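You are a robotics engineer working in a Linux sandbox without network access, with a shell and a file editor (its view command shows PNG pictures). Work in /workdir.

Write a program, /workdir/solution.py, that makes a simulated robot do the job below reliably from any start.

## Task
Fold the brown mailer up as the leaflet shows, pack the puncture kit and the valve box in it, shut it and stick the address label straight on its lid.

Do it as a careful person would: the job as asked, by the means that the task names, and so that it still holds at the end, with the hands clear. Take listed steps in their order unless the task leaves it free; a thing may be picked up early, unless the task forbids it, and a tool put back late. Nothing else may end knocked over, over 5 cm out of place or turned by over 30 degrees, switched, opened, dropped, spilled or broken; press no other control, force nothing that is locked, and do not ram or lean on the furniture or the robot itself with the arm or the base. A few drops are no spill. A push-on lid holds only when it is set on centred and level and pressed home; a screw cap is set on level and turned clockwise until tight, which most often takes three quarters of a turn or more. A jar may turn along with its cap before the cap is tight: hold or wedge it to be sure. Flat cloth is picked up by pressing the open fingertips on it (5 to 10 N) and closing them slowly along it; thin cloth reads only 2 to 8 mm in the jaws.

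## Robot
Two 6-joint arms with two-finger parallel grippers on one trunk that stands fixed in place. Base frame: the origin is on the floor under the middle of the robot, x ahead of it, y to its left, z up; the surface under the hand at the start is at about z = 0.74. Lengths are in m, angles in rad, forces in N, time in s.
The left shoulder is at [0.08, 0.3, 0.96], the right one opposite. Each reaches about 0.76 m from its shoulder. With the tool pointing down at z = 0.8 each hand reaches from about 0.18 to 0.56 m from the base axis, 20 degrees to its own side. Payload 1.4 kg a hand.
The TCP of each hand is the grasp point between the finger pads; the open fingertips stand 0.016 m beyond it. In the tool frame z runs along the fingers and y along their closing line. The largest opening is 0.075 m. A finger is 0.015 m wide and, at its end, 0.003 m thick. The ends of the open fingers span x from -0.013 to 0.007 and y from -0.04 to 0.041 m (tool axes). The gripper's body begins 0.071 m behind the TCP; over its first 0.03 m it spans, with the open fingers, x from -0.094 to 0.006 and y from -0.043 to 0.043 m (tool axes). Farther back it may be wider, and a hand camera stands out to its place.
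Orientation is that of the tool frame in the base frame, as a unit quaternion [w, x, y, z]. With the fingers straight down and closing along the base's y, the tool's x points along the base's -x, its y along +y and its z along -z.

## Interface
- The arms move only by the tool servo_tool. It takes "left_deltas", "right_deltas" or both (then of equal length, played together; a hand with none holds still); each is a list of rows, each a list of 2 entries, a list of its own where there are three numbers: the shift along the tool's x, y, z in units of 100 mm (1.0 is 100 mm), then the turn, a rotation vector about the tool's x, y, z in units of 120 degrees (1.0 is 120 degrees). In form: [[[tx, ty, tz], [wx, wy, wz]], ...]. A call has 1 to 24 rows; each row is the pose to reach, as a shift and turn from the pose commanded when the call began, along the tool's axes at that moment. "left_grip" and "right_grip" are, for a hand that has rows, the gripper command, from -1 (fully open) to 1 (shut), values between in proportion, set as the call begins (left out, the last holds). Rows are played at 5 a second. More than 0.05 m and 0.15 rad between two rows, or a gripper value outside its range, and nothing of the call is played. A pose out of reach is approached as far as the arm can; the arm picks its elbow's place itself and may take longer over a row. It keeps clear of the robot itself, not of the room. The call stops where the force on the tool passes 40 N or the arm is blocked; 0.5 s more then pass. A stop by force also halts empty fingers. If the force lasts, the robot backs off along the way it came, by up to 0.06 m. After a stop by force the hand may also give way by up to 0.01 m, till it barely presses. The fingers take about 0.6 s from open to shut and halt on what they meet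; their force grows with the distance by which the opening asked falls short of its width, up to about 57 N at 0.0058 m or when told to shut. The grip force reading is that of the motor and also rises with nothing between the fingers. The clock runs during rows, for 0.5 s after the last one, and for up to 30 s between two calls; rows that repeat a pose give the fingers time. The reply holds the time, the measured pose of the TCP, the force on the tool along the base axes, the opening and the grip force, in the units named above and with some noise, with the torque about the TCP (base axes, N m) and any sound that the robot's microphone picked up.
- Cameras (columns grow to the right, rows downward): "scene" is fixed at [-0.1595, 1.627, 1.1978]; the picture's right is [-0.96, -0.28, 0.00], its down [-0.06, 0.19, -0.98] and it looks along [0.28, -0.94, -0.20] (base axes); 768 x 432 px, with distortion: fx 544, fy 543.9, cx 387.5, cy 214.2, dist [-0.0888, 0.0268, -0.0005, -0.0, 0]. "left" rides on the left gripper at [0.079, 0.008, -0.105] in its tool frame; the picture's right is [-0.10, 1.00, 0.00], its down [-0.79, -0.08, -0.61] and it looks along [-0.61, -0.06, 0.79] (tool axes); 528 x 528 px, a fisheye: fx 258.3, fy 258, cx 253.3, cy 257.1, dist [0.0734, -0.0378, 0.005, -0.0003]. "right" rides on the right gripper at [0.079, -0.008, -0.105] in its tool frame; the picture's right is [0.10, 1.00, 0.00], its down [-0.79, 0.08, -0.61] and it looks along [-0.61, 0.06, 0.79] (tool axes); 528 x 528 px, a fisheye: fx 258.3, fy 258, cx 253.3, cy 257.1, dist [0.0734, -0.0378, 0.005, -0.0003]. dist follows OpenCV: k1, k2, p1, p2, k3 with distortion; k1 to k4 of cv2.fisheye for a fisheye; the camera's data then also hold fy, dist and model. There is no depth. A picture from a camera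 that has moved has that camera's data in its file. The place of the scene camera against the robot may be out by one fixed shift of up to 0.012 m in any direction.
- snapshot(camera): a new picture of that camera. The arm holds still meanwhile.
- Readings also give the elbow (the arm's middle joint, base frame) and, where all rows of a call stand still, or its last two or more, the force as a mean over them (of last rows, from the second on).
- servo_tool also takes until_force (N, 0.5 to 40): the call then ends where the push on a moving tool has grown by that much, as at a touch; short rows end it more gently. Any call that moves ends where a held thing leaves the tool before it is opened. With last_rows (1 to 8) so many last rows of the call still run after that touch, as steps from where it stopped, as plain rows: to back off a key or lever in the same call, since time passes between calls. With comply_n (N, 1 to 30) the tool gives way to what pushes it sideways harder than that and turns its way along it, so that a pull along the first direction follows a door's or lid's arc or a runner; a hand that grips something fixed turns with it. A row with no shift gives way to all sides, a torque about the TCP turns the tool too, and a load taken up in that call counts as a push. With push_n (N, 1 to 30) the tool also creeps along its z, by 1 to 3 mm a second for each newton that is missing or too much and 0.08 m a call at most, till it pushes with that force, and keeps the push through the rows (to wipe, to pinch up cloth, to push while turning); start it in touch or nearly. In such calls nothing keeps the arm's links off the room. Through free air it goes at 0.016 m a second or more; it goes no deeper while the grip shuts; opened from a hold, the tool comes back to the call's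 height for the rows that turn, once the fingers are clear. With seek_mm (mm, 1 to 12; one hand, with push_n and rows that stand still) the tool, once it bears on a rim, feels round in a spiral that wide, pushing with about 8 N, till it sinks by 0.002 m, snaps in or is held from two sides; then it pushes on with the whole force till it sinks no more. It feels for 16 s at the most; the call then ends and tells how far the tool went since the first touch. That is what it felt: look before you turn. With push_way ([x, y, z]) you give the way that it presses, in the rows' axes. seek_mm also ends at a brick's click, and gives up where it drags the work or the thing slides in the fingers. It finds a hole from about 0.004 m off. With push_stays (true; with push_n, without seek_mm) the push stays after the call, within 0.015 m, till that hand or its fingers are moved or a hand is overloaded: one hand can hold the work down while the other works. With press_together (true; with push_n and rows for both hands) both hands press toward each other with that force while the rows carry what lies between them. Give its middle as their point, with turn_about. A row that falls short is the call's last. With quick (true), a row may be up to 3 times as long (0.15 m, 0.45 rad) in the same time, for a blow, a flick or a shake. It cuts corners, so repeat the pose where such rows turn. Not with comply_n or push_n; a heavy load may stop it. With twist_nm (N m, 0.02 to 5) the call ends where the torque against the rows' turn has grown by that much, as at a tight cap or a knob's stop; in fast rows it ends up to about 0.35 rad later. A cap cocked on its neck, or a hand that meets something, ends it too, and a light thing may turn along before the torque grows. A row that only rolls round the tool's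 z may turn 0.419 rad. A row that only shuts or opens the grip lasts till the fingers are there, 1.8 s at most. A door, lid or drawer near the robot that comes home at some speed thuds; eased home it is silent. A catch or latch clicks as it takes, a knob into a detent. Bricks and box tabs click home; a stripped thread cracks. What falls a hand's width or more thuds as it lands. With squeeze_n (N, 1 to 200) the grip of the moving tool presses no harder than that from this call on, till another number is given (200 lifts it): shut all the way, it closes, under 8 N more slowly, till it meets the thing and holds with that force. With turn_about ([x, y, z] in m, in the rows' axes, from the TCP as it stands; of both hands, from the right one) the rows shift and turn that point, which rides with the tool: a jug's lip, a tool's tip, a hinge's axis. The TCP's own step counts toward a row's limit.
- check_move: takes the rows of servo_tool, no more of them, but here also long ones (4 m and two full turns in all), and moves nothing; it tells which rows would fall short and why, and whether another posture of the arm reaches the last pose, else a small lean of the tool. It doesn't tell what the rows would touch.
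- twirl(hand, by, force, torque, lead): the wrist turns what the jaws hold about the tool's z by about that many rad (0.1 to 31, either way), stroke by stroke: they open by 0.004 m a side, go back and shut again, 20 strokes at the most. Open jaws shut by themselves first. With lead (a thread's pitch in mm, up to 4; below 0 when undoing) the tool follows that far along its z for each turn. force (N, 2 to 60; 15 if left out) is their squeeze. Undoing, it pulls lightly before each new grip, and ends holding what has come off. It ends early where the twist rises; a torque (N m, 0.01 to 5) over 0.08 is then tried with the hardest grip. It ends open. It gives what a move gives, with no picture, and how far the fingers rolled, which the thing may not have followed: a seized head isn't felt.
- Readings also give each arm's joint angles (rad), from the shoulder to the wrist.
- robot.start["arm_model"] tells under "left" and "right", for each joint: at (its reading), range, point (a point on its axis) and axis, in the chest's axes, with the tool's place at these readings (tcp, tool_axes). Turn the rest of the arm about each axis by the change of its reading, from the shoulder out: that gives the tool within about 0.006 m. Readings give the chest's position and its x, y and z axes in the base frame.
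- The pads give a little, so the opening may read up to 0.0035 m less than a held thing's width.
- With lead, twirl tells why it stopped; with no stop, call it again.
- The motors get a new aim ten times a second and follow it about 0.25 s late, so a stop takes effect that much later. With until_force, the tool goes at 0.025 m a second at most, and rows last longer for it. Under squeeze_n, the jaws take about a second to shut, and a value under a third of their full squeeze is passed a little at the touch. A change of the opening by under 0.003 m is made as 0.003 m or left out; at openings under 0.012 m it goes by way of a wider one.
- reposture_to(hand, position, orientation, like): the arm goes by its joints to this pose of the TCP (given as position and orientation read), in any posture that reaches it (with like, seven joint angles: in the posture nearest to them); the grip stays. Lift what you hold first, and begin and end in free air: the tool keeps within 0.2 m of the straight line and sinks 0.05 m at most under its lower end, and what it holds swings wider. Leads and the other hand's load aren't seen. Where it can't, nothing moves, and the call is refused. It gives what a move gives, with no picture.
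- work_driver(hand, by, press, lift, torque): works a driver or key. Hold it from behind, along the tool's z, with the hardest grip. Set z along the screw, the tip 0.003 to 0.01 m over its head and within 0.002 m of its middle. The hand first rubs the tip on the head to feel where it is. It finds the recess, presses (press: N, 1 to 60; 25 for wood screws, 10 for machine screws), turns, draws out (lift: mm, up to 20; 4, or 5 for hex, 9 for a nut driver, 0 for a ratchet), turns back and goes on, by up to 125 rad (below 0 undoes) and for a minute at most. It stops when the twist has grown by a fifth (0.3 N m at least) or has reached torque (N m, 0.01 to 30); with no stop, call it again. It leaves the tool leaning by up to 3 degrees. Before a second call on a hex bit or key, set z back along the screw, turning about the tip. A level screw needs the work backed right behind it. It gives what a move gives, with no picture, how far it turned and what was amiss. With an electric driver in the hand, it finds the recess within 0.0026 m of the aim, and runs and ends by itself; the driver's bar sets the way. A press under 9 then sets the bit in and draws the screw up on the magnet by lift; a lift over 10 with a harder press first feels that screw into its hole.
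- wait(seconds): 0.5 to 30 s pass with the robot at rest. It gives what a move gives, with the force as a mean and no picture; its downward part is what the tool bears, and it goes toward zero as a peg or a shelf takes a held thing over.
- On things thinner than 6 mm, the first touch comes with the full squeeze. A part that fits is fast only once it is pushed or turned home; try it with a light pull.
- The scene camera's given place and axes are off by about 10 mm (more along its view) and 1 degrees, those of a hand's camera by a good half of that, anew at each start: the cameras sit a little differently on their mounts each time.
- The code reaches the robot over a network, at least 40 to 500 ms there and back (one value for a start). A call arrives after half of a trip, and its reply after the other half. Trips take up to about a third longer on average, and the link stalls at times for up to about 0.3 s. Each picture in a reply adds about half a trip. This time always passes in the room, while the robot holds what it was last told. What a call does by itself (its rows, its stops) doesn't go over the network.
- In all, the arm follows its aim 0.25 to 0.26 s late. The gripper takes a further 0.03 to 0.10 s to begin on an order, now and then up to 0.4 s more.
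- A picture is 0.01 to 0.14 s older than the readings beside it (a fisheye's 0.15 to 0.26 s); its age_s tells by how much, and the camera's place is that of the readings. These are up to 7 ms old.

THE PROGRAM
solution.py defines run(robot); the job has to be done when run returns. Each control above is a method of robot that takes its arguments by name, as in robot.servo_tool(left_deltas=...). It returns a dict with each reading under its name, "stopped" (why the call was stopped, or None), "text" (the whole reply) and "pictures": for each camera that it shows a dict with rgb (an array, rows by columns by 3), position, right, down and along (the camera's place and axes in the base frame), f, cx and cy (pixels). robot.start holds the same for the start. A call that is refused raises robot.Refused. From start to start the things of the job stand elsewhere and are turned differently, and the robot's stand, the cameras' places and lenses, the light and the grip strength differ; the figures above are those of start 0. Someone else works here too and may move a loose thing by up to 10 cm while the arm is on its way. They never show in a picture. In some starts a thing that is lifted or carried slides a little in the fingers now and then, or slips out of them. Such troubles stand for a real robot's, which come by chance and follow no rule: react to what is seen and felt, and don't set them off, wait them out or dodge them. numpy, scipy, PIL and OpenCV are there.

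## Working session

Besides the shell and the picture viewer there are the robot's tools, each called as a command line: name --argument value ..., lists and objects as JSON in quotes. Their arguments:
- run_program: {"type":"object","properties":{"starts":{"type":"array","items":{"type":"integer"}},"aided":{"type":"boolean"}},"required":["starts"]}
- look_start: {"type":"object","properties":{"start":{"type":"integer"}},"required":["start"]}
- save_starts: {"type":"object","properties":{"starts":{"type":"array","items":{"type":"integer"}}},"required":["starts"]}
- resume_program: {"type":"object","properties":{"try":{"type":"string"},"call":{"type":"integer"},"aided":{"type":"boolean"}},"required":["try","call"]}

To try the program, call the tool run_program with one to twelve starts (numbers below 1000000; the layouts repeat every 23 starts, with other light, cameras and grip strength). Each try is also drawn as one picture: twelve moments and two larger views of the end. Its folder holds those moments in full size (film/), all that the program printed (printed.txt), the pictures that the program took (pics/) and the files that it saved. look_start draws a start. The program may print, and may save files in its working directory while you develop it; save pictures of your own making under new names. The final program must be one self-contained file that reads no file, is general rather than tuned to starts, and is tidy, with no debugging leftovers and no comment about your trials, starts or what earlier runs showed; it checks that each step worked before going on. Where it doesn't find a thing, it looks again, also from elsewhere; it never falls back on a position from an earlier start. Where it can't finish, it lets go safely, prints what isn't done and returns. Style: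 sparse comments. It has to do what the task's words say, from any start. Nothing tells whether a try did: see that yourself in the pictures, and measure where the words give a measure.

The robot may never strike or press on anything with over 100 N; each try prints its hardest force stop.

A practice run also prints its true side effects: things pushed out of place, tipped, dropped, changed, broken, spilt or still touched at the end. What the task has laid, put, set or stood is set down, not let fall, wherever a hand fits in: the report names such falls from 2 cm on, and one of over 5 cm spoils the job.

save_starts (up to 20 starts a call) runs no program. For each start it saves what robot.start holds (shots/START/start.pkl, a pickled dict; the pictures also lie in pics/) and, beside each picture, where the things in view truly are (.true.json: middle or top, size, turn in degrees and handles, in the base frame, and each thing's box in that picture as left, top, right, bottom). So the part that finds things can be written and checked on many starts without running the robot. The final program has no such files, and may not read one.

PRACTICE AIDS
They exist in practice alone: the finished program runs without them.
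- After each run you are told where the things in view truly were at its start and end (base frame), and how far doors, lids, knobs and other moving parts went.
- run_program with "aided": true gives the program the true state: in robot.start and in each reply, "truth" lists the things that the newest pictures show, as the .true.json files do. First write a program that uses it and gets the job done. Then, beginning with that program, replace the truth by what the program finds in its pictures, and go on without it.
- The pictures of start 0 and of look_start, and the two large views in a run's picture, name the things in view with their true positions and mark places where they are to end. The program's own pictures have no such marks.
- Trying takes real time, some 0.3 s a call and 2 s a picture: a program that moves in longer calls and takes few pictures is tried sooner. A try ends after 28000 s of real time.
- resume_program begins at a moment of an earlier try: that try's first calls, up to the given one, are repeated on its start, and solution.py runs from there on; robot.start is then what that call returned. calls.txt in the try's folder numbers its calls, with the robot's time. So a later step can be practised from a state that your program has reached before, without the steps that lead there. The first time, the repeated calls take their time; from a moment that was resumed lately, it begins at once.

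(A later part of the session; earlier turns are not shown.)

```bash
cd /workdir/dev; cat p2_eyes.py p3_room.py
```

```text
# ---------------------------------------------------------------- cameras

class View:
    """A hand camera's picture, with its fisheye model and pose."""

    def __init__(self, picture):
        self.p = np.array(picture["position"], float)
        self.R = Rotation.from_matrix(np.array([picture[k] for k in ("right", "down", "along")]).T).as_matrix()
        self.f, self.c = vec(picture["f"], picture["fy"]), vec(picture["cx"], picture["cy"])
        self.k = np.array(picture["dist"], float)
        self.rgb = cv2.GaussianBlur(np.asarray(picture["rgb"], np.float32), (0, 0), 0.7)
        self.light = self.rgb.mean(2)
        self.brown = self.rgb[..., 0] - self.rgb[..., 2]

    def stretch(self, angle):
        s = angle * angle
        return 1 + s * (self.k[0] + s * (self.k[1] + s * (self.k[2] + s * self.k[3])))

    def project(self, points):
        X = (points - self.p) @ self.R
        r = np.maximum(np.hypot(X[..., 0], X[..., 1]), 1e-12)
        angle = np.minimum(np.arctan2(r, X[..., 2]), 1.7)
        return X[..., :2] * (angle * self.stretch(angle) / r)[..., None] * self.f + self.c

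    def rays(self, pixels):
        m = (pixels - self.c) / self.f
        d = np.maximum(norm(m), 1e-9)
        angle = d
        for _ in range(6):
            angle = d / self.stretch(angle)
        return np.concatenate([m * (np.sin(angle) / d)[..., None], np.cos(angle)[..., None]], -1) @ self.R.T

    def on_level(self, pixels, z):
        d = self.rays(pixels)
        return self.p + d * ((z - self.p[2]) / np.minimum(d[..., 2], -1e-3))[..., None]

    def inside(self, pixels):
        size = vec(*self.light.shape[::-1])
        return (norm((pixels - self.c) / self.f) < 1.13) & np.all((pixels > 2) & (pixels < size - 3), -1)

    def sample(self, image, pixels):
        return map_coordinates(image, [pixels[..., 1], pixels[..., 0]], order=1)


# ---------------------------------------------------------------- the mailer's shape

CARD = 3.0


def blank_panels():
    """name: (parent, point on the crease, its axis, outline), in mm on the flat blank."""
    def both(half):
        return half + [(-x, y) for x, y in half[::-1]]

    panels = {
        "base": (None, None, None, both([(83.2, -61.5), (83.2, 61.5)])),
        "front": ("base", (0, -61.5), (-1, 0), both([(12, -116.5), (80, -116.5), (80, -61.5)])),
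        "back": ("base", (0, 61.5), (1, 0), both([(80, 61.5), (80, 116.5)])),
        "lid": ("back", (0, 116.5), (1, 0), both([(72.5, 116.5), (72.5, 236.2)])),
        "tuck": ("lid", (0, 236.2), (1, 0), both([(68, 236.2), (68, 266), (62.3, 278.4), (50, 283.8)])),
    }
    ear = [(80, 64), (136.7, 64), (136.7, 100.5), (111, 112.8), (80, 114.8)]
    sides = {
        "front_ear": ("front", 80, [(x, -y) for x, y in ear[::-1]]),
        "back_ear": ("back", 80, ear),
        "outer": ("base", 83.2, [(83.2, -61.5), (138.3, -61.5), (138.3, 61.5), (83.2, 61.5)]),
        "top": ("outer", 138.3, [(138.3, -59.5), (145.1, -59.2), (145.1, 59.2), (138.3, 59.5)]),
        "inner": ("top", 145.1, [(145.1, -59.2), (198.6, -56.5), (198.6, 56.5), (145.1, 59.2)]),
        "wing": ("lid", 72, [(72, 120), (82, 124), (94, 132.3), (106.8, 149), (117.8, 170), (118, 213), (72, 229.3)]),
    }
    for s, end in ((1, "_r"), (-1, "_l")):
        for name, (parent, x, outline) in sides.items():
            panels[name + end] = (parent + end * (parent in sides), (s * x, 0), (0, -s),
                                  [(s * x, y) for x, y in outline[::s]])
    return panels


PANELS = blank_panels()
NAMES = list(PANELS)
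INDEX = {name: k for k, name in enumerate(NAMES)}
STATE = 2 + len(NAMES)
PARENT = [INDEX.get(PANELS[name][0]) for name in NAMES]
OUTLINES = [np.array(PANELS[name][3]) * MM for name in NAMES]
MOVES_WITH = np.eye(len(NAMES), dtype=bool)
for _k, _parent in enumerate(PARENT[1:], 1):
    MOVES_WITH[_k] |= MOVES_WITH[_parent]
SLOTS = [vec(x, y, 0) * MM for x in (-77.6, 77.6) for y in (-31.5, 31.5)]


def edge_samples():
    panel, points, outward = [], [], []
    for k, outline in enumerate(OUTLINES):
        for a, b in zip(outline, np.roll(outline, -1, 0)):
            notch = NAMES[k] == "front" and abs(a[0] + b[0]) < MM and abs(a[0]) < 20 * MM
            count = 0 if notch else int(norm(b - a) / (5 * MM))
            for t in (np.arange(count) + 0.5) / max(count, 1):
                panel.append(k)
                points.append([*(a + t * (b - a)), 0])
                outward.append(unit(vec(b[1] - a[1], a[0] - b[0], 0)))
    return np.array(panel), np.array(points), np.array(outward)


EDGE_PANEL, EDGE_POINT, EDGE_OUT = edge_samples()


class Shape:
    """The mailer at state (x, y, yaw, crease angles[, tilt about the back crease]): a pose for the mid-plane of each panel."""

    def __init__(self, state):
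        self.state = state
        self.R, self.t = [rz(state[2])], [vec(state[0], state[1], TABLE + CARD / 2 * MM)]
        self.pivot, self.axis = [self.t[0]], [UP]
        if len(state) > STATE:
            hinge, flat = vec(*PANELS["back"][1], 0) * MM, self.R[0]
            self.R[0] = flat @ rx(-state[STATE])
            self.t[0] = self.t[0] + (flat - self.R[0]) @ hinge
        for k, name in enumerate(NAMES[1:], 1):
            R, t = self.R[PARENT[k]], self.t[PARENT[k]]
            point, axis = vec(*PANELS[name][1], 0) * MM, vec(*PANELS[name][2], 0)
            turned = R @ rot(axis * state[2 + k])
            self.R.append(turned)
            self.t.append(t + R @ point - turned @ point)
            self.pivot.append(t + R @ point)
            self.axis.append(R @ axis)
        self.R, self.t, self.pivot, self.axis = map(np.array, (self.R, self.t, self.pivot, self.axis))

    def at(self, name, x, y, z=0.0):
        return self.t[INDEX[name]] + self.R[INDEX[name]] @ vec(x, y, z) * MM

    def first_hit(self, origin, rays):
        """Distance to, and number of, the first panel on each ray (-1 for none)."""
        best, which = np.full(len(rays), np.inf), np.full(len(rays), -1)
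        for k, outline in enumerate(OUTLINES):
            o, d = (origin - self.t[k]) @ self.R[k], rays @ self.R[k]
            reach = -o[2] / np.where(np.abs(d[:, 2]) < 1e-9, 1e-9, d[:, 2])
            hit = o[:2] + reach[:, None] * d[:, :2]
            along = np.roll(outline, -1, 0) - outline
            normal = np.c_[along[:, 1], -along[:, 0]]
            ok = (reach > 0) & (reach < best) & np.all(hit @ normal.T <= (outline * normal).sum(1) + 1e-12, 1)
            best[ok], which[ok] = reach[ok], k
        return best, which

    def edges(self, view):
        """Visible edge points: sample numbers, places, pixels, outward image normals, and the panel behind."""
        R = self.R[EDGE_PANEL]
        points = np.einsum("nij,nj->ni", R, EDGE_POINT) + self.t[EDGE_PANEL]
        out, up = np.einsum("nij,nj->ni", R, EDGE_OUT), R[:, :, 2]
        sight = unit(points - view.p)
        across = unit(np.cross(np.cross(out, up), sight))
        across *= np.where((across * out).sum(1) < 0, -1, 1)[:, None]
        reach, _ = self.first_hit(view.p, sight)
        seen = reach > norm(points - view.p) - 4 * MM
        points = points + up * np.sign((across * up).sum(1))[:, None] * CARD / 2 * MM
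        pixels = view.project(points)
        along = view.project(points + np.cross(out, up) * MM) - pixels
        normal = unit(np.c_[along[:, 1], -along[:, 0]])
        normal *= np.sign(((view.project(points + across * MM) - pixels) * normal).sum(1))[:, None]
        k = np.flatnonzero(seen & view.inside(pixels) & (norm(along) > 0.2))
        behind = self.first_hit(view.p, view.rays(pixels[k] + 2 * normal[k]))[1]
        further = self.first_hit(view.p, view.rays(pixels[k] + 7 * normal[k]))[1]
        return k, points[k], pixels[k], normal[k], np.where(behind < 0, further, behind)

    def motion(self, points, panels):
        """How points on the given panels move with the state."""
        swing = np.cross(self.axis[None], points[:, None] - self.pivot[None]) * MOVES_WITH[panels][..., None]
        return np.concatenate([np.broadcast_to(np.eye(3)[:2], (len(points), 2, 3)), swing], 1)


# ---------------------------------------------------------------- estimating

CAL = len(CAL_MEAN)
PLAY_SD = vec(1.5, 1.5, 1.5, 2.5, 2.5, 4) * 1e-3


def peak(score, steps):
    """Sub-step place and height of each row's maximum."""
    rows, k = np.arange(len(score)), np.clip(score.argmax(1), 1, score.shape[1] - 2)
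    a, b, c = score[rows, k - 1], score[rows, k], score[rows, k + 1]
    return steps[k] + (steps[1] - steps[0]) * np.clip((a - c) / np.minimum(2 * (a - 2 * b + c), -1e-6), -1, 1), b


class Eyes:
    """One Gaussian belief over the mailer's state and both arms' calibration, refined by every picture."""

    def __init__(self, body):
        self.body = body
        self.x = np.r_[np.zeros(STATE), CAL_MEAN, CAL_MEAN]
        self.P = np.diag(np.r_[np.full(STATE, 1e-4), CAL_SD, CAL_SD] ** 2)

    rocked = False

    @property
    def shape(self):
        return Shape(np.r_[self.x[:STATE], self.x[2 + INDEX["back"]]] if self.rocked else self.x[:STATE])

    def cal_slice(self, arm):
        start = STATE + CAL * (arm.side < 0)
        return slice(start, start + CAL)

    def doubt(self, k, sd, value=None):
        self.P[k, :] = self.P[:, k] = 0
        self.P[k, k] = sd ** 2
        if value is not None:
            self.x[k] = value

    def expect(self, sd=8, **angles):
        for name, angle in angles.items():
            self.doubt(2 + INDEX[name], rad(sd), None if angle is None else rad(angle))

    def moved(self, shift=3 * MM, turn=2, pose=(None,) * 3):
        for k, sd in enumerate((shift, shift, rad(turn))):
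            self.doubt(k, sd, pose[k])

    def angle(self, name):
        return deg(self.x[2 + INDEX[name]])

    def view(self, arm, picture=None):
        view = View(picture or self.body.robot.snapshot(camera=arm.name)["pictures"][arm.name])
        R = view.R @ arm.mount[1].T
        view.arm, view.way, view.gap, view.load = arm, arm.way.copy(), arm.gap, arm.load
        view.q = inverse(arm.side, view.p - R @ arm.mount[0], R)
        view.p, view.R = self.camera(view, arm.cal, np.zeros(6))
        return view

    def camera(self, view, cal, play):
        arm = view.arm
        tip, R = forward(arm.side, view.q + arm.slack(view.q, view.way, cal) - FLEX * view.load + play)
        return tip + R @ (arm.mount[0] + cal[18:21]), R @ rot(cal[21:24]) @ arm.mount[1]

    def camera_motion(self, view):
        """How the camera shifts and turns with the calibration and with the joints' play."""
        points, axes = joint_axes(view.arm.side, view.q)
        joints = np.c_[np.cross(axes, view.p - points), axes].T
        R, none = view.R @ view.arm.mount[1].T, np.zeros((3, 3))
        sag = gravity_torque(view.arm.side, view.q)
        return np.hstack([joints, -joints * sag, -joints * view.way, np.vstack([R, none]), np.vstack([none, R])]), joints

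    def outline_matches(self, view, shape, reach):
        """Points of the outline against the background, and the pixels where the picture has them."""
        k, points, pixels, normal, behind = shape.edges(view)
        free = behind < 0
        k, points, pixels, normal = k[free], points[free], pixels[free], normal[free]
        steps = np.arange(-reach - 3, reach + 3.1, 0.5)
        line = pixels[:, None] + normal[:, None] * steps[None, :, None]
        brown, light = view.sample(view.brown, line), view.sample(view.light, line)
        tint = brown / (light + 8)
        card = (tint[:, :-12] > 0.3) & (light[:, :-12] > 45) & (tint[:, 12:] < 0.6 * tint[:, :-12])
        score = np.where(card & (light[:, 12:] > 0.45 * light[:, :-12]), brown[:, 4:-8] - brown[:, 8:-4], 0)
        offset, height = peak(score * np.exp(-0.5 * (steps[6:-6] / (1.5 * reach)) ** 2), steps[6:-6])
        ok = height > 8
        return EDGE_PANEL[k][ok], points[ok], normal[ok], (pixels + normal * offset[:, None])[ok]

    def fit(self, views, reaches=(12, 8, 5, 3, 3)):
        """Refine the belief so that the model's edges lie on those in the views."""
        n = len(self.x)
        prior = np.r_[self.x, np.zeros(6 * len(views))]
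        info = np.diag(np.r_[np.zeros(n), np.tile(PLAY_SD ** -2, len(views))])
        info[:n, :n] = np.linalg.inv(self.P)
        x = prior.copy()

        def place(i, view):
            view.p, view.R = self.camera(view, x[self.cal_slice(view.arm)], x[n + 6 * i:n + 6 * i + 6])

        for reach in reaches:
            shape, found = Shape(x[:STATE]), []
            for i, view in enumerate(views):
                place(i, view)
                panels, points, normal, target = self.outline_matches(view, shape, reach)
                found.append((panels, np.einsum("nji,nj->ni", shape.R[panels], points - shape.t[panels]), normal, target))
            for _ in range(3):
                shape, H, g, errors = Shape(x[:STATE]), info.copy(), info @ (x - prior), []
                for i, (view, (panels, local, normal, target)) in enumerate(zip(views, found)):
                    place(i, view)
                    points = np.einsum("nij,nj->ni", shape.R[panels], local) + shape.t[panels]
                    error = ((view.project(points) - target) * normal).sum(1)
                    slope = np.stack([((view.project(points + d) - target) * normal).sum(1) - error
                                      for d in np.eye(3) * 1e-5], 1) / 1e-5
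                    by_camera = -np.c_[slope, np.cross(points - view.p, slope)]
                    by_cal, by_play = self.camera_motion(view)
                    J = np.zeros((len(points), len(x)))
                    J[:, :STATE] = np.einsum("nkj,nj->nk", shape.motion(points, panels), slope)
                    J[:, self.cal_slice(view.arm)] = by_camera @ by_cal
                    J[:, n + 6 * i:n + 6 * i + 6] = by_camera @ by_play
                    scale = np.hypot(reach / 5, 0.4 * MM * norm(slope))
                    weight = 1 / (1 + (error / scale) ** 2) / (2 * scale) ** 2
                    H += J.T @ (J * weight[:, None])
                    g += J.T @ (weight * error)
                    errors.append(error / scale)
                x -= np.linalg.solve(H, g)
        for i, view in enumerate(views):
            place(i, view)
        self.x, self.P = x[:n], np.linalg.inv(H)[:n, :n]
        for arm in self.body.arms:
            self.body.rebase(arm, self.x[self.cal_slice(arm)].copy())
        return int((np.abs(np.concatenate(errors)) < 1.5).sum())


# ---------------------------------------------------------------- keeping clear

# Balls (x, y, z, radius) in mm from the fingertip, in the tool's axes.
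FINGER_BALLS = vec((0, 2, -4, 4), (0, 3, -15, 6), (-10, 3, -22, 6), (-2, 6, -32, 8), (-20, 5, -36, 7), (-4, 10, -50, 10),
                   (-22, 9, -52, 9), (-40, 6, -50, 8), (-6, 13, -72, 13), (-30, 13, -72, 13), (-55, 10, -70, 11),
                   (-72, 8, -72, 9), (-87, 6, -76, 7))
BODY_BALLS = vec(*[(x, y, -102, 16) for x in (-79, -56, -32, -9) for y in (-28, 0, 28)],
                 (0, 0, -141, 11), (30, 0, -139, 13), (60, 0, -137, 14), (91, 0, -135, 22),
                 (-44, 0, -135, 29), (-44, 0, -160, 29), (-44, 0, -185, 29))
RADII = np.r_[FINGER_BALLS[:, 3], FINGER_BALLS[:, 3], BODY_BALLS[:, 3], 31, 31, 30, 40, [38] * 5, 50, 30, 20] * MM
FINGERS = 2 * len(FINGER_BALLS)
LINK = np.arange(len(RADII)) >= FINGERS + len(BODY_BALLS) - 4
# The robot keeps its own links farther apart than it does its hands.
KEEP_OFF = np.r_[0.009 * LINK[:-3], 0.02, 0.025, 0.03]
WIDE = 0.075


def hand_balls(tip, R, gap):
    finger = FINGER_BALLS[:, :3] * MM
    local = np.vstack([finger, finger * vec(1, -1, 1), BODY_BALLS[:, :3] * MM])
    local = local + np.multiply.outer(gap, np.outer(np.repeat([0.5, -0.5, 0], [len(finger)] * 2 + [len(BODY_BALLS)]), (0, 1, 0)))
    return tip[..., None, :] + local @ np.swapaxes(R, -1, -2)


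def balls(side, q, gap):
    """Centres of the balls that cover a hand and its forearm."""
    points, axes, R = chain(side, q)
    shoulder, elbow, knuckle, wrist = (points[..., k, None, :] for k in (1, 2, 3, 4))
    motor = wrist + side * axes[..., 4, None, :] * vec([0.04], [0.068]) + 0.1 * (knuckle - wrist)
    bow = np.cross(axes[..., 2, None, :], elbow - knuckle) * vec(0, 0.03, 0.06, 0.06, 0.06, 0.04, 0)[:, None]
    return np.concatenate([hand_balls(points[..., 5, :] + R @ HAND, R, gap), motor, (wrist + knuckle) / 2,
                           knuckle + (elbow - knuckle) * np.linspace(0, 1, 7)[:, None] + bow,
                           elbow + (shoulder - elbow) * vec([0.25], [0.5])], -2)


class Block:
    """An upright box."""

    def __init__(self, x, y, yaw, size, floor=TABLE):
        self.centre, self.yaw, self.half = vec(x, y, floor + size[2] / 2), yaw, vec(*size) / 2

    def distance(self, points):
        return norm(np.maximum(np.abs((points - self.centre) @ rz(self.yaw)) - self.half, 0))

    def outline(self):
        steps = np.linspace(-1, 1, 7)
        edge = np.array([(x, y, 0) for x in steps for y in steps if max(abs(x), abs(y)) == 1])
        return self.centre + (edge * self.half) @ rz(-self.yaw)


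SHELF = Block(0, 0, 0, (0.3, 0.84, 0.063), 0.83)
SHELF_MARGIN = 0.02


def beyond_outline(k, points):
    along = unit(np.roll(OUTLINES[k], -1, 0) - OUTLINES[k])
    normal = np.c_[along[:, 1], -along[:, 0]]
    return (points @ normal.T - (OUTLINES[k] * normal).sum(1)).max(-1)


def card_distance(shape, points, without=()):
    best = np.full(points.shape[:-1], np.inf)
    for k, name in enumerate(NAMES):
        if name not in without:
            local = (points - shape.t[k]) @ shape.R[k]
            best = np.minimum(best, np.hypot(np.maximum(beyond_outline(k, local[..., :2]), 0), local[..., 2]))
    return best - CARD / 2 * MM


def apart(a, b):
    """Least room between two arms' balls; b may hold several poses."""
    pad = RADII + KEEP_OFF
    b = b.reshape(-1, 3)
    squares = (a * a).sum(-1)[..., None] + (b * b).sum(-1) - 2 * a @ b.T
    return (np.sqrt(np.maximum(squares, 0)) - pad[:, None] - np.resize(pad, len(b))).min((-1, -2))


class Room:
    """What the arms must stay clear of, and ways round it."""

    def __init__(self, body, eyes):
        self.body, self.eyes = body, eyes
        self.blocks = {}
        self.table = vec((0.2, -0.45), (0.75, 0.5))

    def on_table(self, points):
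        """How far the points are inside the part of the table that is known to be clear."""
        return np.minimum(points[..., :2] - self.table[0], self.table[1] - points[..., :2]).min(-1)

    def other(self, arm):
        return self.body.arms[arm.side > 0]

    def standing(self, arm):
        return balls(arm.side, np.array([inverse(arm.side, *pose) for pose in (arm.aim, arm.command)]), arm.gap)

    def free(self, centres, without=()):
        """Room between the balls and everything but the mailer, the other arm and, for fingers, the table."""
        room = SHELF.distance(centres) - SHELF_MARGIN
        room[..., FINGERS:] = np.minimum(room, centres[..., 2] - TABLE)[..., FINGERS:]
        room[..., 0] = np.minimum(room[..., 0], self.on_table(centres[..., 0, :]) + 0.02 + 10 * np.maximum(centres[..., 0, 2] - TABLE - 8 * MM, 0))
        for name, block in self.blocks.items():
            if name not in without:
                room = np.minimum(room, block.distance(centres))
        return (room - RADII).min(-1)

    def clearance(self, arm, q, gap, without=()):
        centres = balls(arm.side, q, gap)
        near = np.minimum(card_distance(self.eyes.shape, centres, without), centres[..., 2] - TABLE) - RADII
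        return np.minimum.reduce([near.min(-1), self.free(centres, without), apart(centres, self.standing(self.other(arm)))])

    def home(self, arm):
        return vec(0.27, 0.34 * arm.side, 0.97), DOWN

    def route(self, arm, goal, gap, without=(), margin=0.018):
        """Joint angles along a short way to the goal that keeps clear; it may be tight only near its ends."""
        side, poses = arm.side, [arm.aim, goal, self.home(arm)]
        for (tip, R), length in product(poses[:2], (0.03, 0.07, 0.13, 0.22)):
            back = unit((foot(side) - tip) * vec(1, 1, 0))
            for way in (UP, -R[:, 2], unit(UP + back), unit(UP - self.eyes.shape.R[0][:, 1])):
                poses.append((tip + length * way, R))
            poses.append((tip + length * UP + 0.3 * length * back, tool(deg(np.arctan2(-back[1], -back[0])), 25)))
        nodes = np.array([inverse(side, *pose) for pose in poses])
        nodes = np.vstack([nodes[:2], nodes[2:][leeway(nodes[2:]) > 0.03]])
        ends = balls(side, nodes[:2], gap)
        tight = self.clearance(arm, nodes[:2], gap, without) - 1.5 * MM
        marks = balls(side, nodes, gap)[:, [0, FINGERS - 1, FINGERS + 15, -12]]
        lengths = norm(marks[:, None] - marks[None]).max(-1) + 0.02 * norm(nodes[:, None] - nodes[None])

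        def steps(i, j):
            return nodes[i] + np.linspace(0, 1, int(lengths[i, j] / 0.008) + 2)[1:, None] * (nodes[j] - nodes[i])

        def lack(i, j):
            q = steps(i, j)
            gone = norm(balls(side, q, gap)[:, None, :FINGERS] - ends[None, :, :FINGERS]).max(-1)
            needed = np.minimum(margin, (tight + 0.12 * gone).min(1))
            return max(0, (needed - self.clearance(arm, q, gap, without)).max())

        queue, reached = [(0, 0, False, [0])], set()
        while True:
            _, cost, checked, way = heappop(queue)
            if way[-1] in reached:
                continue
            if not checked and len(way) > 1:
                cost += 100 * lack(*way[-2:])
                heappush(queue, (cost + lengths[way[-1], 1], cost, True, way))
                continue
            if way[-1] == 1:
                log("   route", way, "cost %.2f" % cost, "tight", tight * 1e3)  # DEV
                return np.vstack([steps(i, j) for i, j in zip(way, way[1:])])
            reached.add(way[-1])
            for j in set(range(len(nodes))) - reached:
                onward = cost + lengths[way[-1], j] + 0.02
                heappush(queue, (onward + lengths[j, 1], onward, False, way + [j]))

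    def go(self, arm, tip, R, gap=None, without=(), speed=0.14):
        """Take the hand to a pose through free air, opening it to gap on the way."""
        way = self.route(arm, (tip, R), arm.gap if gap is None else gap, without)
        self.body.play({arm: list(zip(*forward(arm.side, way)))}, speed, None if gap is None else {arm: 1 - 2 * gap / WIDE})
```

```bash
cd /workdir/dev; cat p4_plan.py p6_job.py
```

```text
# ---------------------------------------------------------------- choosing how to do a step

# A fingertip pose in the mailer's frame, with the jaws' gap and the force to exert.
Key = namedtuple("Key", "tip R gap push")
Plan = namedtuple("Plan", "score arm way seat")
TILTS = np.array([tool(*a) for a in product(range(0, 360, 30), (-20, 0, 20, 40), (-45, -30, -15, 0, 15, 30, 45))])
TURNS = np.arccos(np.clip((np.einsum("aij,bij->ab", TILTS, TILTS) - 1) / 2, -1, 1))
ENOUGH = 0.02


def stacked(keys):
    return Key(*map(np.array, zip(*keys)))


def pick(keys, index):
    return Key(*(a[index] for a in keys))


def placed(key, pose):
    """The key's fingertip pose in the room, for a mailer at pose (x, y, yaw)."""
    turn = rz(pose[..., 2])
    return apply(turn, key.tip) + pose[..., :3] * vec(1, 1, 0) + TABLE * UP, turn @ key.R


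def stylus(point, R, push=(0, 0, 0)):
    """The shut fingers with their lowest corner at point (mm)."""
    corner = vec(-6 * np.tanh(20 * R[2, 0]), 0, 0)
    return Key((vec(*point) - R @ corner) * MM, R, 0.0, wrench(push))


def bent(state, **angles):
    state = state.copy()
    for name, angle in angles.items():
        state[2 + INDEX[name]] = rad(angle)
    return state


def local_shape(state):
    return Shape(np.r_[0, 0, 0, state[3:]])


def from_card(centres, states, without=(), skip=0):
    """Room between balls in the mailer's frame and the card in any of the states; skip leaves the fingertips out."""
    keep = np.flatnonzero((np.arange(centres.shape[-2]) >= FINGERS) | (np.arange(centres.shape[-2]) % (FINGERS // 2) >= skip))
    points = centres[..., keep, :] + TABLE * UP
    near = np.min([card_distance(local_shape(state), points, without) for state in states], 0)
    return (np.minimum(near, points[..., 2] - TABLE) - RADII[keep]).min(-1)


def ease_at(room, arm, keys, pose):
    """The room that an arm has at the keys, and the balls that it fills; those of its links as they are commanded."""
    q = inverse(arm.side, *placed(keys, pose))
    told = q + joint_loads(arm.side, q, keys.push @ rz(-pose[..., 2])) * (1 / STIFFNESS + FLEX)
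    centres, as_told = balls(arm.side, q, keys.gap), balls(arm.side, told, keys.gap)
    ease = np.minimum.reduce([0.1 * leeway(q), 0.1 * leeway(told) + 0.01, room.free(centres),
                              (SHELF.distance(as_told) - SHELF_MARGIN - RADII).min(-1)])
    return ease, np.where(LINK[:, None], as_told, centres)


def links_from_card(centres, state, pose):
    return (card_distance(Shape(np.r_[pose[:3], state[3:]]), centres[..., LINK, :]) - RADII[LINK]).min(-1)


class Step:
    """One piece of work: the ways to go about it, the keys of each, and how the other hand may hold the mailer."""
    hold = None

    def offer(self, ways, keys, states, merit, choices=60):
        """Keep the ways for which the mailer itself leaves most room; each key goes with a state of the mailer."""
        best = np.argsort(-merit)[:choices]
        best = best[merit[best] > 0]
        self.ways, self.keys, self.states, self.merit = [ways[k] for k in best], pick(keys, best), states, merit[best]

    def ease(self, room, arm, keys, pose):
        ease, centres = ease_at(room, arm, keys, pose)
        links = [links_from_card(centres[:, k], state, pose) for k, state in enumerate(self.states)]
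        return np.minimum(ease, np.transpose(links)), centres

    def candidates(self, room, arm, pose):
        ease, centres = self.ease(room, arm, self.keys, pose)
        return [(min(e, ENOUGH, m) + 0.1 * (min(e, 0.05) + m), arm, *rest)
                for e, m, *rest in zip(ease.min(1), self.merit, self.ways, centres)]

    def best(self, room, pose):
        found = [way for arm in room.body.arms for way in self.candidates(room, arm, pose)]
        best, seats = Plan(-1, None, None, None), {}
        for score, arm, way, worker in sorted(found, key=lambda f: -f[0])[:10]:
            seat = None
            if self.hold and score > best.score:
                if arm not in seats:
                    seats[arm] = self.hold.seats(room, room.other(arm), pose, self.states[::2])
                some, ease, centres = seats[arm]
                ease = np.min([ease] + [apart(centres, pose) for pose in worker], 0)
                seat = self.hold.ways[some[ease.argmax()]]
                score = min(score, min(ease.max(), ENOUGH) + 0.2 * ease.max())
            if score > best.score:
                best = Plan(score, arm, way, seat)
        return best


class Hold(Step):
    """Ways for a hand to keep the mailer in place; the last key of each is the one that is held."""

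    def seats(self, room, arm, pose, states):
        ease, centres = ease_at(room, arm, self.keys, pose)
        ease = np.minimum(ease.min(1), self.merit)
        some = np.argsort(-ease)[:250]
        links = [links_from_card(centres[some, -1], state, pose) for state in states]
        return some, np.min([ease[some]] + links, 0), centres[some, -1]


# ---------------------------------------------------------------- where to put the mailer

GRID = np.stack(np.meshgrid(np.arange(0.26, 0.63, 0.015), np.arange(-0.24, 0.34, 0.015), rad(np.arange(-180, 180, 7.5)),
                            indexing="ij"), -1)
CORNERS = vec(*product((-0.083, 0.083), (-0.062, 0.062), [0]))


def wrap(angle):
    return (angle + np.pi) % (2 * np.pi) - np.pi


def between(a, b, count):
    step = b - a
    step[2] = wrap(step[2])
    return a + np.linspace(0, 1, count)[:, None] * step


def travel(a, b):
    return norm((b - a)[..., :2]) + 0.15 * np.abs(wrap((b - a)[..., 2]))


class Floor:
    """The poses to which the mailer, folded as it is, can be slid without meeting anything."""

    def __init__(self, room, state):
        self.room, self.start = room, state[:3]
        shape, cell = Shape(np.r_[0, 0, 0, state[3:]]), 2 * MM
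        outside = np.ones((400, 400), np.uint8)
        for R, t, outline in zip(shape.R, shape.t, OUTLINES):
            cv2.fillConvexPoly(outside, np.int32(np.round((outline @ R[:2, :2].T + t[:2]) / cell + 200)), 0)
        self.field, self.cell = cv2.distanceTransform(outside, cv2.DIST_L2, 5) * cell, cell
        self.least = min(0.014, self.clearance(self.start) - 2 * MM)
        self.poses = np.vstack([GRID.reshape(-1, 3), self.start])
        clear = self.clearance(self.poses)
        index = np.arange(len(self.poses) - 1).reshape(GRID.shape[:3])
        near = np.flatnonzero(travel(self.start, self.poses) < 0.03)
        pairs = [(index[1:], index[:-1]), (index[:, 1:], index[:, :-1]), (index, np.roll(index, 1, 2)),
                 (near, np.full_like(near, len(self.poses) - 1))]
        a, b = (np.concatenate([pair[k].ravel() for pair in pairs]) for k in (0, 1))
        tight = np.minimum(clear[a], clear[b])
        a, b, tight = (v[tight > self.least] for v in (a, b, tight))
        cost = (travel(self.poses[a], self.poses[b]) + 1e-6) * (1 + 200 * np.maximum(0.025 - tight, 0))
        self.cost, self.before = dijkstra(coo_matrix((cost, (a, b)), (len(clear),) * 2), False, len(clear) - 1, True)
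        self.cost[clear < 0.014] = np.inf

    def clearance(self, poses):
        points = np.vstack([block.outline() for block in self.room.blocks.values()] + [vec(0.1, 0, 0)])
        local = (points - poses[..., None, :]) @ rz(poses[..., 2])
        cells = np.clip(np.round(local[..., :2] / self.cell + 200).astype(int), 0, 399)
        feet = CORNERS @ rz(-poses[..., 2]) + poses[..., None, :]
        return np.minimum(self.field[cells[..., 1], cells[..., 0]].min(-1), self.room.on_table(feet).min(-1) + 0.015)

    def next_stop(self, goal, most):
        """The farthest pose on the way to the goal that one straight slide reaches."""
        way = [goal]
        while self.before[way[-1]] >= 0:
            way.append(self.before[way[-1]])
        least = min(self.clearance(self.poses[way]).min(), 0.02) - 3 * MM
        for pose in self.poses[way[:-1]]:
            if travel(self.start, pose) <= most and self.clearance(between(self.start, pose, 15)).min() > least:
                return pose
        return self.poses[way[-2]]

    def place_for(self, options, later=()):
        """The nearest pose at which a step has room, preferably one that suits the later steps too."""
        spots = np.flatnonzero(np.isfinite(self.cost[:-1]) & (np.indices(GRID.shape[:3]).reshape(3, -1) % 2 == 0).all(0))
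        poses = self.poses[spots]
        lack = 2 * ENOUGH - options.survey(self.room, poses)
        cost = self.cost[spots] + 40 * lack
        some = np.argsort(cost)[:250]
        for other in later:
            cost[some] += 10 * np.clip(ENOUGH - other.survey(self.room, poses[some]), 0, ENOUGH)
        best = -1, None
        for k in some[np.argsort(cost[some])[:25]]:
            best = max(best, (options.best(self.room, poses[k]).score, spots[k]))
            if best[0] > ENOUGH:
                break
        return best


PRESS_POINTS = {"base": [(x, y) for x in (-65, 65) for y in (-42, 42)], "front": [(-45, -92), (45, -92)],
                "back": [(-45, 90), (45, 90)], "lid": [(x, y) for x in (-52, 52) for y in (150, 212)],
                "outer_l": [(-115, -35), (-115, 35)], "outer_r": [(115, -35), (115, 35)],
                "inner_l": [(-175, 0)], "inner_r": [(175, 0)]}


def sliders(room, state, goal):
    """A fingertip of each hand on the flat card, to slide it to the goal: their room, and their keys."""
    flat = [name for name in PRESS_POINTS if (np.abs(state[3:][MOVES_WITH[INDEX[name]][1:]]) < rad(12)).all()]
    keys = stacked([stylus((*point, CARD), R, -5 * UP) for name in flat for point in PRESS_POINTS[name] for R in TILTS[TILTS[:, 2, 2] < -0.8]])
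    merit = 2 * from_card(hand_balls(*keys[:3]), [state], skip=3)
    poses, found = between(state[:3], goal, 3), []
    for arm in room.body.arms:
        ease, centres = ease_at(room, arm, Key(*(a[:, None] for a in keys)), poses)
        ease = np.minimum(ease.min(1), np.minimum(merit, 0.035)) - 0.02 * keys.R[:, 2, 2] - 0.02
        order = np.argsort(-ease)
        point = order // (TILTS[:, 2, 2] < -0.8).sum()
        some = np.concatenate([order[point == p][:3] for p in np.unique(point)])
        found.append((some, ease[some], centres[some]))
    (a, ease_a, left), (b, ease_b, right) = found
    lever = norm(keys.tip[a][:, None] - keys.tip[b])
    score = np.minimum(np.minimum.outer(ease_a, ease_b), (lever - 0.13) / 2)
    for j in range(len(b)):
        score[:, j] = np.min([score[:, j]] + [apart(left[:, k], right[j, k]) for k in range(3)], 0)
    i, j = np.unravel_index((score - 0.02 * lever).argmax(), score.shape)
    return score[i, j], [Key(*(v[k] for v in keys)) for k in (a[i], b[j])]


# ---------------------------------------------------------------- the job

class Job:
    def __init__(self, robot):
        self.body = Body(robot)
        self.eyes = Eyes(self.body)
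        self.room = Room(self.body, self.eyes)

    @property
    def state(self):
        return self.eyes.x[:STATE].copy()

    def look(self, arm, reaches=(12, 8, 5, 3, 3)):
        view = self.eyes.view(arm)
        n = self.eyes.fit([view], reaches)
        report(self, n, [view])  # DEV
        return n

    def follow(self, arm, keys, speed, grip=None, **options):
        turn = rz(self.state[2])
        path = [(*placed(key, self.state), key.push @ turn.T) for key in keys]
        return self.body.play({arm: path}, speed, {arm: 1 - 2 * keys[0].gap / WIDE if grip is None else grip}, **options)

    def bear(self, arm, keys, speed=0.05, most=20):
        """Follow the keys against a resistance, pushing harder or softer than they say as it turns out to need."""
        extra = 0
        for key in keys:
            force = np.clip(norm(key.push[0]) + extra, 0.01, most)
            self.follow(arm, [key._replace(push=key.push * force / norm(key.push[0]))], speed)
            extra = force + np.clip(0.8 * arm.shortfall(unit(arm.push[0])), -3, 3) - norm(key.push[0])
            log("    bear %.1f" % force)  # DEV
        return force

    def squeeze(self, arm, force):
        self.body.play({arm: [(*arm.aim, arm.push)]}, grips={arm: 1}, rest=8, squeeze_n=force)

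    def unclasp(self, arm, gap):
        self.body.play({arm: [(*arm.aim, arm.push)]}, grips={arm: 1 - 2 * gap * MM / WIDE}, rest=3, squeeze_n=200)

    def dwell(self, seconds):
        self.body.take(self.body.robot.wait(seconds=seconds))

    def approach(self, arm, key):
        """Bring the hand to a key in free air, and set it right by a look from there."""
        self.room.go(arm, *placed(key, self.state), key.gap)
        self.body.settle(arm)
        self.look(arm)
        self.follow(arm, [key], 0.03)
        self.body.settle(arm)

    def park(self, arm):
        if norm(arm.aim[0] - self.room.home(arm)[0]) > 0.02:
            self.room.go(arm, *self.room.home(arm))
        if arm.adrift:
            self.body.resync(arm)

    def leave(self, arm, by=20 * MM * UP):
        tip, R = arm.aim
        self.body.play({arm: [(tip, R), (tip + by, R)]}, 0.05)
        self.eyes.moved(2 * MM, 1)

    def slide(self, goal, keys):
        """Slide the mailer under a fingertip of each hand."""
        arms, start = self.body.arms, self.state[:3]
        self.park(arms[1])
        for arm, key in zip(arms, keys):
            self.approach(arm, slack(key)._replace(tip=key.tip + 10 * MM * UP))

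        def both(poses, lift, press, speed):
            self.body.play({arm: [(tip + lift * UP, R, wrench(-press * UP)) for tip, R in zip(*placed(key, poses))]
                            for arm, key in zip(arms, keys)}, speed)

        both(start[None], 0, 0, 0.02)
        both(start[None], 0, 5, 0.02)
        both(between(start, goal, 12), 0, 5, 0.06)
        both(goal[None], 0, 0, 0.03)
        both(goal[None], 0.02, 0, 0.04)
        self.eyes.moved(8 * MM, 4, goal)
        self.eyes.fit([self.eyes.view(arm) for arm in arms], (30, 20, 12, 8, 5, 3, 3))
        report(self, 0)  # DEV
        log("  slid to", self.state[:2] * 1e3, deg(self.state[2]), "goal", goal[:2] * 1e3, deg(goal[2]))  # DEV

    def make_room(self, options, later):
        """Slide the mailer, if need be, to where the step can be done."""
        goal = None
        for _ in range(14):
            plan = options.best(self.room, self.state)
            floor = Floor(self.room, self.state)
            if plan.score > 0.8 * ENOUGH:
                break
            if goal is None or not np.isfinite(floor.cost[goal]):
                hope, goal = floor.place_for(options, later)
                log("  place", plan.score, hope, floor.poses[goal, :2] * 1e3, deg(floor.poses[goal, 2]))  # DEV
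            if goal is None or plan.score > hope - 3 * MM or travel(floor.start, floor.poses[goal]) < 0.008:
                break
            for most in (0.22, 0.14, 0.08, 0.04):
                stop = floor.next_stop(goal, most)
                score, keys = sliders(self.room, self.state, stop)
                if score > 0.012:
                    break
            log("  sliders", most, score, [k.tip * 1e3 for k in keys])  # DEV
            self.slide(stop, keys)
        return plan

    def carry(self, goal):
        """Drag the mailer by its front wall."""
        hold, poses, found = handle([self.state]), between(self.state[:3], goal, 8), []
        for arm in self.body.arms:
            ease = ease_at(self.room, arm, pick(hold.keys, (slice(None), slice(None), None)), poses)[0].min((1, 2))
            ease = np.minimum(np.minimum(ease, hold.merit), 0.03) - 1e-4 * np.abs([way[0][0] for way in hold.ways])
            found.append((ease.max(), arm.side, arm, hold.ways[ease.argmax()]))
        score, _, arm, way = max(found)
        log("  carry", score, arm.name, way)  # DEV
        self.park(self.room.other(arm))
        hold.grip(self, arm, way)
        key, poses = hold.at(way, self.state, lift=5), between(self.state[:3], goal, 12)
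        self.body.play({arm: list(zip(*placed(key, poses)))}, 0.06)
        self.eyes.moved(4 * MM, 3, poses[-1])
        hold.release(self, arm, way)
        self.look(arm, (20, 12, 8, 5, 3, 3))

    def perform(self, step, later=()):
        plan = step.best(self.room, self.state)
        log("PLAN", step.name, "%.1f" % (plan.score * 1e3), plan.arm.name, describe(step, plan))  # DEV
        holder = self.room.other(plan.arm)
        if step.hold:
            self.park(plan.arm)
            step.hold.take(self, holder, plan.seat)
        else:
            self.park(holder)
        step.do(self, *plan[1:])
        sync(self)  # DEV
        if step.hold:
            self.park(plan.arm)
            step.hold.release(self, holder, plan.seat)
        self.eyes.rocked = isinstance(step, Tilt)
```

```bash
cd /workdir/dev; sed -n 1,270p p5_steps.py
```

```text
# ---------------------------------------------------------------- the steps

def polar(angle):
    return vec(np.cos(rad(angle)), np.sin(rad(angle)))


def chain_end(hinge, lengths, bends):
    """Where a row of panels ends, on its outer face, and the last one's slope; seen along the creases."""
    slopes = np.cumsum(bends)
    return vec(hinge, CARD / 2) + polar(slopes) @ lengths + CARD / 2 * polar(slopes[-1] - 90), slopes[-1]


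class Side:
    """Poses for work at one side of the mailer: the jaws close along u, which runs outward; lengths in mm."""

    def __init__(self, out, flip, along, pitch):
        self.turn, self.flip, self.along, self.pitch = rz(rad(out)), flip, along, pitch

    def key(self, u, z, lean, gap=0, push=(0, 0), finger=1):
        """The end of the outer finger (or, with -1, the inner) at (u, z), the hand leaning outward."""
        R = self.turn @ tool(90 * self.flip, self.pitch, lean * self.flip)
        corner = R @ vec(6 * np.sign(self.pitch), -finger * self.flip * gap / 2, 0) * MM
        tip = self.turn @ vec(u, self.along, z) * MM - corner
        return Key(tip, R, gap * MM, wrench(self.turn @ vec(push[0], 0, push[1]), corner))


def sides(out, alongs, pitches=(-20, -10, 0, 10, 20, 30)):
    return [Side(out, *way) for way in product((1, -1), alongs, pitches)]


def slack(key):
    return key._replace(push=SLACK)


def with_parts(name):
    return [part for part in NAMES if MOVES_WITH[INDEX[part], INDEX[name]]]


class Press(Hold):
    """A fingertip presses on the card."""

    def __init__(self, states, points, force):
        ways = [stylus((*point, CARD), R, -force * UP) for point in points for R in TILTS]
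        keys = pick(stacked(ways), (slice(None), None))
        self.offer(ways, keys, states, 2 * from_card(hand_balls(*keys[:3]), states, skip=3)[:, 0] - MM, len(ways))

    def take(self, job, arm, seat):
        above = slack(seat)._replace(tip=seat.tip + 10 * MM * UP)
        if job.eyes.rocked:
            job.room.go(arm, *placed(above._replace(tip=seat.tip + 60 * MM * UP), job.state), 0)
            job.follow(arm, [above], 0.03)
            job.eyes.rocked = False
        job.approach(arm, above)
        job.follow(arm, [slack(seat), seat], 0.02)
        job.eyes.moved()

    def release(self, job, arm, seat):
        job.leave(arm, -0.03 * arm.aim[1][:, 2])


class Pinch(Hold):
    """A standing panel is pinched from above; if a wall is named, that is then stood upright."""

    def __init__(self, states, name, points, force=0, wall=None, squeeze=22):
        self.name, self.wall, self.force, self.squeeze = name, wall, force, squeeze
        ways, state = list(product(points, (1, -1), (-55, -45, -30, -15, 0, 15, 30, 45, 55))), states[0]
        upright = self.stood(state, 90)
        keys = stacked([stacked([self.at(way, state, 40, 36), self.at(way, state, 0, 36), self.at(way, upright, press=force)]) for way in ways])
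        centres = hand_balls(*keys[:3])
        room = np.minimum(from_card(centres[:, :2], [state], [name], skip=3).min(1), from_card(centres[:, 2], states[1:] + [upright], [name], skip=3))
        self.offer(ways, keys, [state, state, upright], 2 * room - 1e-4 * np.abs([way[2] for way in ways]), len(ways))

    def stood(self, state, angle):
        return bent(state, **{self.wall: angle}) if self.wall else state

    def at(self, way, state, off=0, gap=CARD, press=0, lift=0):
        (x, y), flip, pitch = way
        shape, along = local_shape(state), rz(rad(pitch)) @ vec(0, -np.sign(y), 0)
        R = shape.R[INDEX[self.name]] @ np.array([np.cross(flip * UP, along), flip * UP, along]).T
        return Key(shape.at(self.name, x, y + off * np.sign(y)) + (lift * MM - TABLE) * UP, R, gap * MM, wrench(-press * UP))

    def grip(self, job, arm, way):
        job.approach(arm, self.at(way, job.state, 40, 36))
        job.follow(arm, [self.at(way, job.state, 0, 36)], 0.04)
        job.body.settle(arm)
        job.squeeze(arm, self.squeeze)
        job.eyes.moved(3 * MM, 3)

    def take(self, job, arm, way, upright=89):
        self.grip(job, arm, way)
        if self.wall:
            angles = np.linspace(job.eyes.angle(self.wall), upright, 3)
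            job.follow(arm, [self.at(way, self.stood(job.state, angle), press=3) for angle in angles], 0.03, 1)
            job.eyes.expect(3, **{self.wall: upright})
        else:
            job.follow(arm, [self.at(way, job.state, press=self.force)], 0.03, 1)

    def release(self, job, arm, way):
        job.follow(arm, [self.at(way, job.state)], 0.03, 1)
        job.unclasp(arm, 40)
        job.follow(arm, [self.at(way, job.state, 45, 40)], 0.05)
        job.eyes.expect(**{self.wall or self.name: None})
        job.eyes.moved(2 * MM, 1)

    def do(self, job, arm, way, seat):
        self.take(job, arm, way, 93)
        job.dwell(2)
        self.release(job, arm, way)


def handle(states, force=0):
    return Pinch(states, "front", [(x, -88) for x in (-45, -25, 0, 25, 45)], force, "front")


class Prise(Step):
    """One fingertip stands on the card while the other, squeezing a flat panel's edge, swings it up till the crease sets."""

    def __init__(self, state, name, out, hinge, length, alongs, angle):
        self.name, self.hinge, self.length, self.angle = name, hinge, length, angle
        self.rest = max(0, deg(state[2 + INDEX[name]]))
        ways = sides(out, alongs, (-10, 0, 10, 20))
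        keys = stacked([stacked(self.path(way)[1::3]) for way in ways])
        room = 8 * MM + 2 * from_card(hand_balls(*keys[:3]), [state], with_parts(name), skip=6).min(-1)
        self.offer(ways, keys, [state] * 4, np.minimum(room, ENOUGH) - 1e-4 * np.abs([way.pitch for way in ways]))

    def path(self, way):
        foot = vec(self.hinge + self.length * np.cos(rad(self.rest)) - 70, CARD)
        key = partial(way.key, lean=2.4, gap=75, finger=-1)
        drop = self.length * np.sin(rad(self.rest))
        keys = [key(foot[0], 13 + drop), key(*foot), key(*foot)._replace(push=wrench(-10 * UP)), key(*foot, push=(0, -28))]
        keys[-1].push[1] *= 0.75
        for angle in np.linspace(self.rest, self.angle, 7):
            span = vec(self.hinge, 0) + self.length * polar(angle) - foot
            lean = np.arcsin(drop / norm(span)) - np.arctan2(span[1], span[0])
            keys.append(way.key(*foot, deg(lean), np.sqrt(span @ span - drop ** 2), (-6, -28), -1))
        return keys

    def do(self, job, arm, way, seat):
        keys = self.path(way)
        job.approach(arm, keys[0])
        job.follow(arm, keys[1:4], 0.02)
        job.follow(arm, keys[3:4], 0.02, 1, squeeze_n=16, rest=6)
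        for part in (keys[4:7], keys[7:9], keys[9:]): job.follow(arm, part, 0.01, 1)
        peek()
        job.follow(arm, [keys[-1]._replace(push=keys[-1].push / 3)], 0.02, -1, squeeze_n=200)
        job.leave(arm)


def finger_skin():
    """Points on a finger, from the end of its gripping face; y runs toward its back."""
    up = np.arange(0, 57, 2.0)
    back, thick = np.interp(up, (0, 22, 36, 56), (5, 16, 27, 56)), np.interp(up, (0, 16, 32, 56), (3, 5.5, 10, 20))
    return np.vstack([np.c_[x, y, -up] for x, share in ((6 + 0 * up, 1), (3 - back / 2, 1), (-back, 0.6)) for y in (0 * up, share * thick)]) * MM


SKIN = finger_skin()


def spring_back(angle):
    return 0.6 * (angle - 12)


def easiest_paths(ease, turning):
    """For each tilt at the middle key: the cost of the easiest run of tilts through all keys, and that run."""
    cost, middle = np.exp(-np.maximum(ease, -0.05) / 0.006), ease.shape[1] // 2
    total, runs = cost[:, middle].copy(), [np.arange(len(ease))]
    for columns in (range(middle), range(ease.shape[1] - 1, middle, -1)):
        so_far, came = 0, []
        for k in columns:
            options = so_far + cost[:, k] + turning
            came.append(options.argmin(1))
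            so_far = options.min(1)
        total += so_far
        runs.reverse()
        for step in came[::-1]:
            runs.append(step[runs[-1]])
    return total, np.transpose(runs)


class Fold(Step):
    """A fingertip pushes a panel round its crease from behind. A route lists (angle, x, y, force), with places on the flat blank."""

    def __init__(self, state, name, touched, routes, seats, press, gap=0.0, dwell=6):
        self.name, self.touched, self.gap, self.dwell = name, touched, gap, dwell
        self.angles = np.linspace(deg(state[2 + INDEX[name]]), routes[0][-1][0], 8)
        self.states = [self.bent(state, angle) for angle in self.angles]
        usable = np.abs(TILTS[:, 2, 1]) > (0.3 if gap else -1)
        turns, self.tilts = TURNS[usable][:, usable], TILTS[usable]
        self.turning = np.where(turns < rad(37), 0.08 * turns, 1e6)
        self.routes = [self.follow(np.transpose([np.interp(self.angles, *np.transpose(route)[[0, k]]) for k in (1, 2, 3)]))
                       for route in routes]
        self.hold = self.holder(seats, press)

    def holder(self, seats, press):
        return Press(self.states, seats, press)

    def bent(self, state, angle):
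        return bent(state, **{self.name: angle})

    def leading(self, state, lead):
        return 1 + lead

    def touch(self, shape, point, normal):
        """Where the pushing finger's end is when it bears on the card at or beside the point, and by how much it leads the rest."""
        R = self.tilts
        lower = -np.sign(R[:, 2, 1] + 1e-9)[:, None] * R[..., 1]
        skin = SKIN[:, :1] * R[:, None, :, 0] + SKIN[:, 1:2] * lower[:, None] + SKIN[:, 2:] * R[:, None, :, 2]
        if not self.gap:
            skin = np.concatenate([skin, skin - 2 * SKIN[:, 1:2] * lower[:, None]], 1)
        upper = np.resize(SKIN[:, 2], skin.shape[1]) < -0.02
        end, lead, some = np.tile(point, (len(R), 1)), np.zeros(len(R)), np.arange(len(R))
        for share in (0.8, 0.8, 0.8, 1):
            depth = np.full(skin[some].shape[:2], -0.03)
            for k in map(INDEX.get, self.touched):
                local = (end[some, None] + skin[some] - shape.t[k]) @ shape.R[k]
                depth = np.maximum(depth, np.where(beyond_outline(k, local[..., :2]) < 0, local[..., 2] + CARD / 2 * MM, -1))
            sunk = np.maximum(depth.max(1), -6 * MM)
            end[some] -= sunk[:, None] * normal
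            lead[some] = depth[:, ~upper].max(1) - depth[:, upper].max(1)
            lack = np.maximum(TABLE - end[some, 2] - skin[some, :, 2].min(1), 0)
            end[some] += (share * lack / R[some, 2, 2])[:, None] * R[some, :, 2]
            some = some[lack > 0]
        return end, lower, lead

    def follow(self, marks):
        """For each tilt of the hand: keys that just touch the card, how well they do, and the way in."""
        R, keys, merit, gap = self.tilts, [], [], np.full(len(self.tilts), self.gap)
        for state, (x, y, force) in zip(self.states, marks):
            shape = local_shape(state)
            k = min(map(INDEX.get, self.touched), key=lambda k: beyond_outline(k, vec(x, y) * MM))
            point, normal = shape.at(NAMES[k], x, y), shape.R[k][:, 2]
            end, lower, lead = self.touch(shape, point, normal)
            tip = end - self.gap / 2 * lower - TABLE * UP
            slant = np.minimum(R[..., 2] @ normal, 0)
            push = force * (1 + slant ** 2)[:, None] * unit(normal - slant[:, None] * R[..., 2])
            keys.append(Key(tip, R, gap, np.stack([push, np.cross(self.gap / 2 * lower, push)], 1)))
            centres = hand_balls(tip, R, gap)
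            body = card_distance(shape, centres[:, FINGERS:] + TABLE * UP) - RADII[FINGERS:centres.shape[1]]
            overlap = -beyond_outline(k, ((end - shape.t[k]) @ shape.R[k])[:, :2])
            merit.append(np.min([8 * MM + 2 * from_card(centres, [state], self.touched, skip=3), 4 * MM + 2 * body.min(1),
                                 0.1 * (slant + 0.95), 8 * MM + 3 * overlap,
                                 0.05 + (end - point) @ normal, self.leading(state, lead)], 0))
            if len(keys) == 1:
                away = tip - 0.012 * (R[..., 2] + normal)
                away[:, 2] = np.maximum(away[:, 2], np.minimum(tip[:, 2] + 8 * MM, 0.025))
        return Key(*(np.swapaxes(a, 0, 1) for a in stacked(keys))), np.transpose(merit), away

    def candidates(self, room, arm, pose):
        found, columns = [], np.arange(len(self.states))
        for keys, merit, away in self.routes:
            ease, centres = self.ease(room, arm, keys, pose)
            ease = np.minimum(ease, merit)
            cost, runs = easiest_paths(np.minimum(ease, 0.03), self.turning)
            for run in runs[np.argsort(cost)[:8]]:
                least = ease[run, columns].min()
                found.append((min(least, ENOUGH) + 0.2 * least - 5e-4 * self.turning[run[1:], run[:-1]].sum() / 0.08,
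                              arm, (pick(keys, (run, columns)), away[run[0]]), centres[run, columns]))
        return found

    def do(self, job, arm, way, seat):
        keys = [pick(way[0], k) for k in range(len(self.states))]
        outside = slack(keys[0])._replace(tip=way[1])
        low = self.gap and keys[0].tip[2] < 0.02
        job.approach(arm, outside)
        if low:
            job.follow(arm, [outside._replace(tip=np.r_[outside.tip[:2], keys[0].tip[2]], push=wrench(-UP))], 0.02)
        job.follow(arm, [keys[0]._replace(push=keys[0].push / 2 - wrench(2 * UP * low))], 0.02)
        job.bear(arm, keys[1:] + keys[-1:])
```

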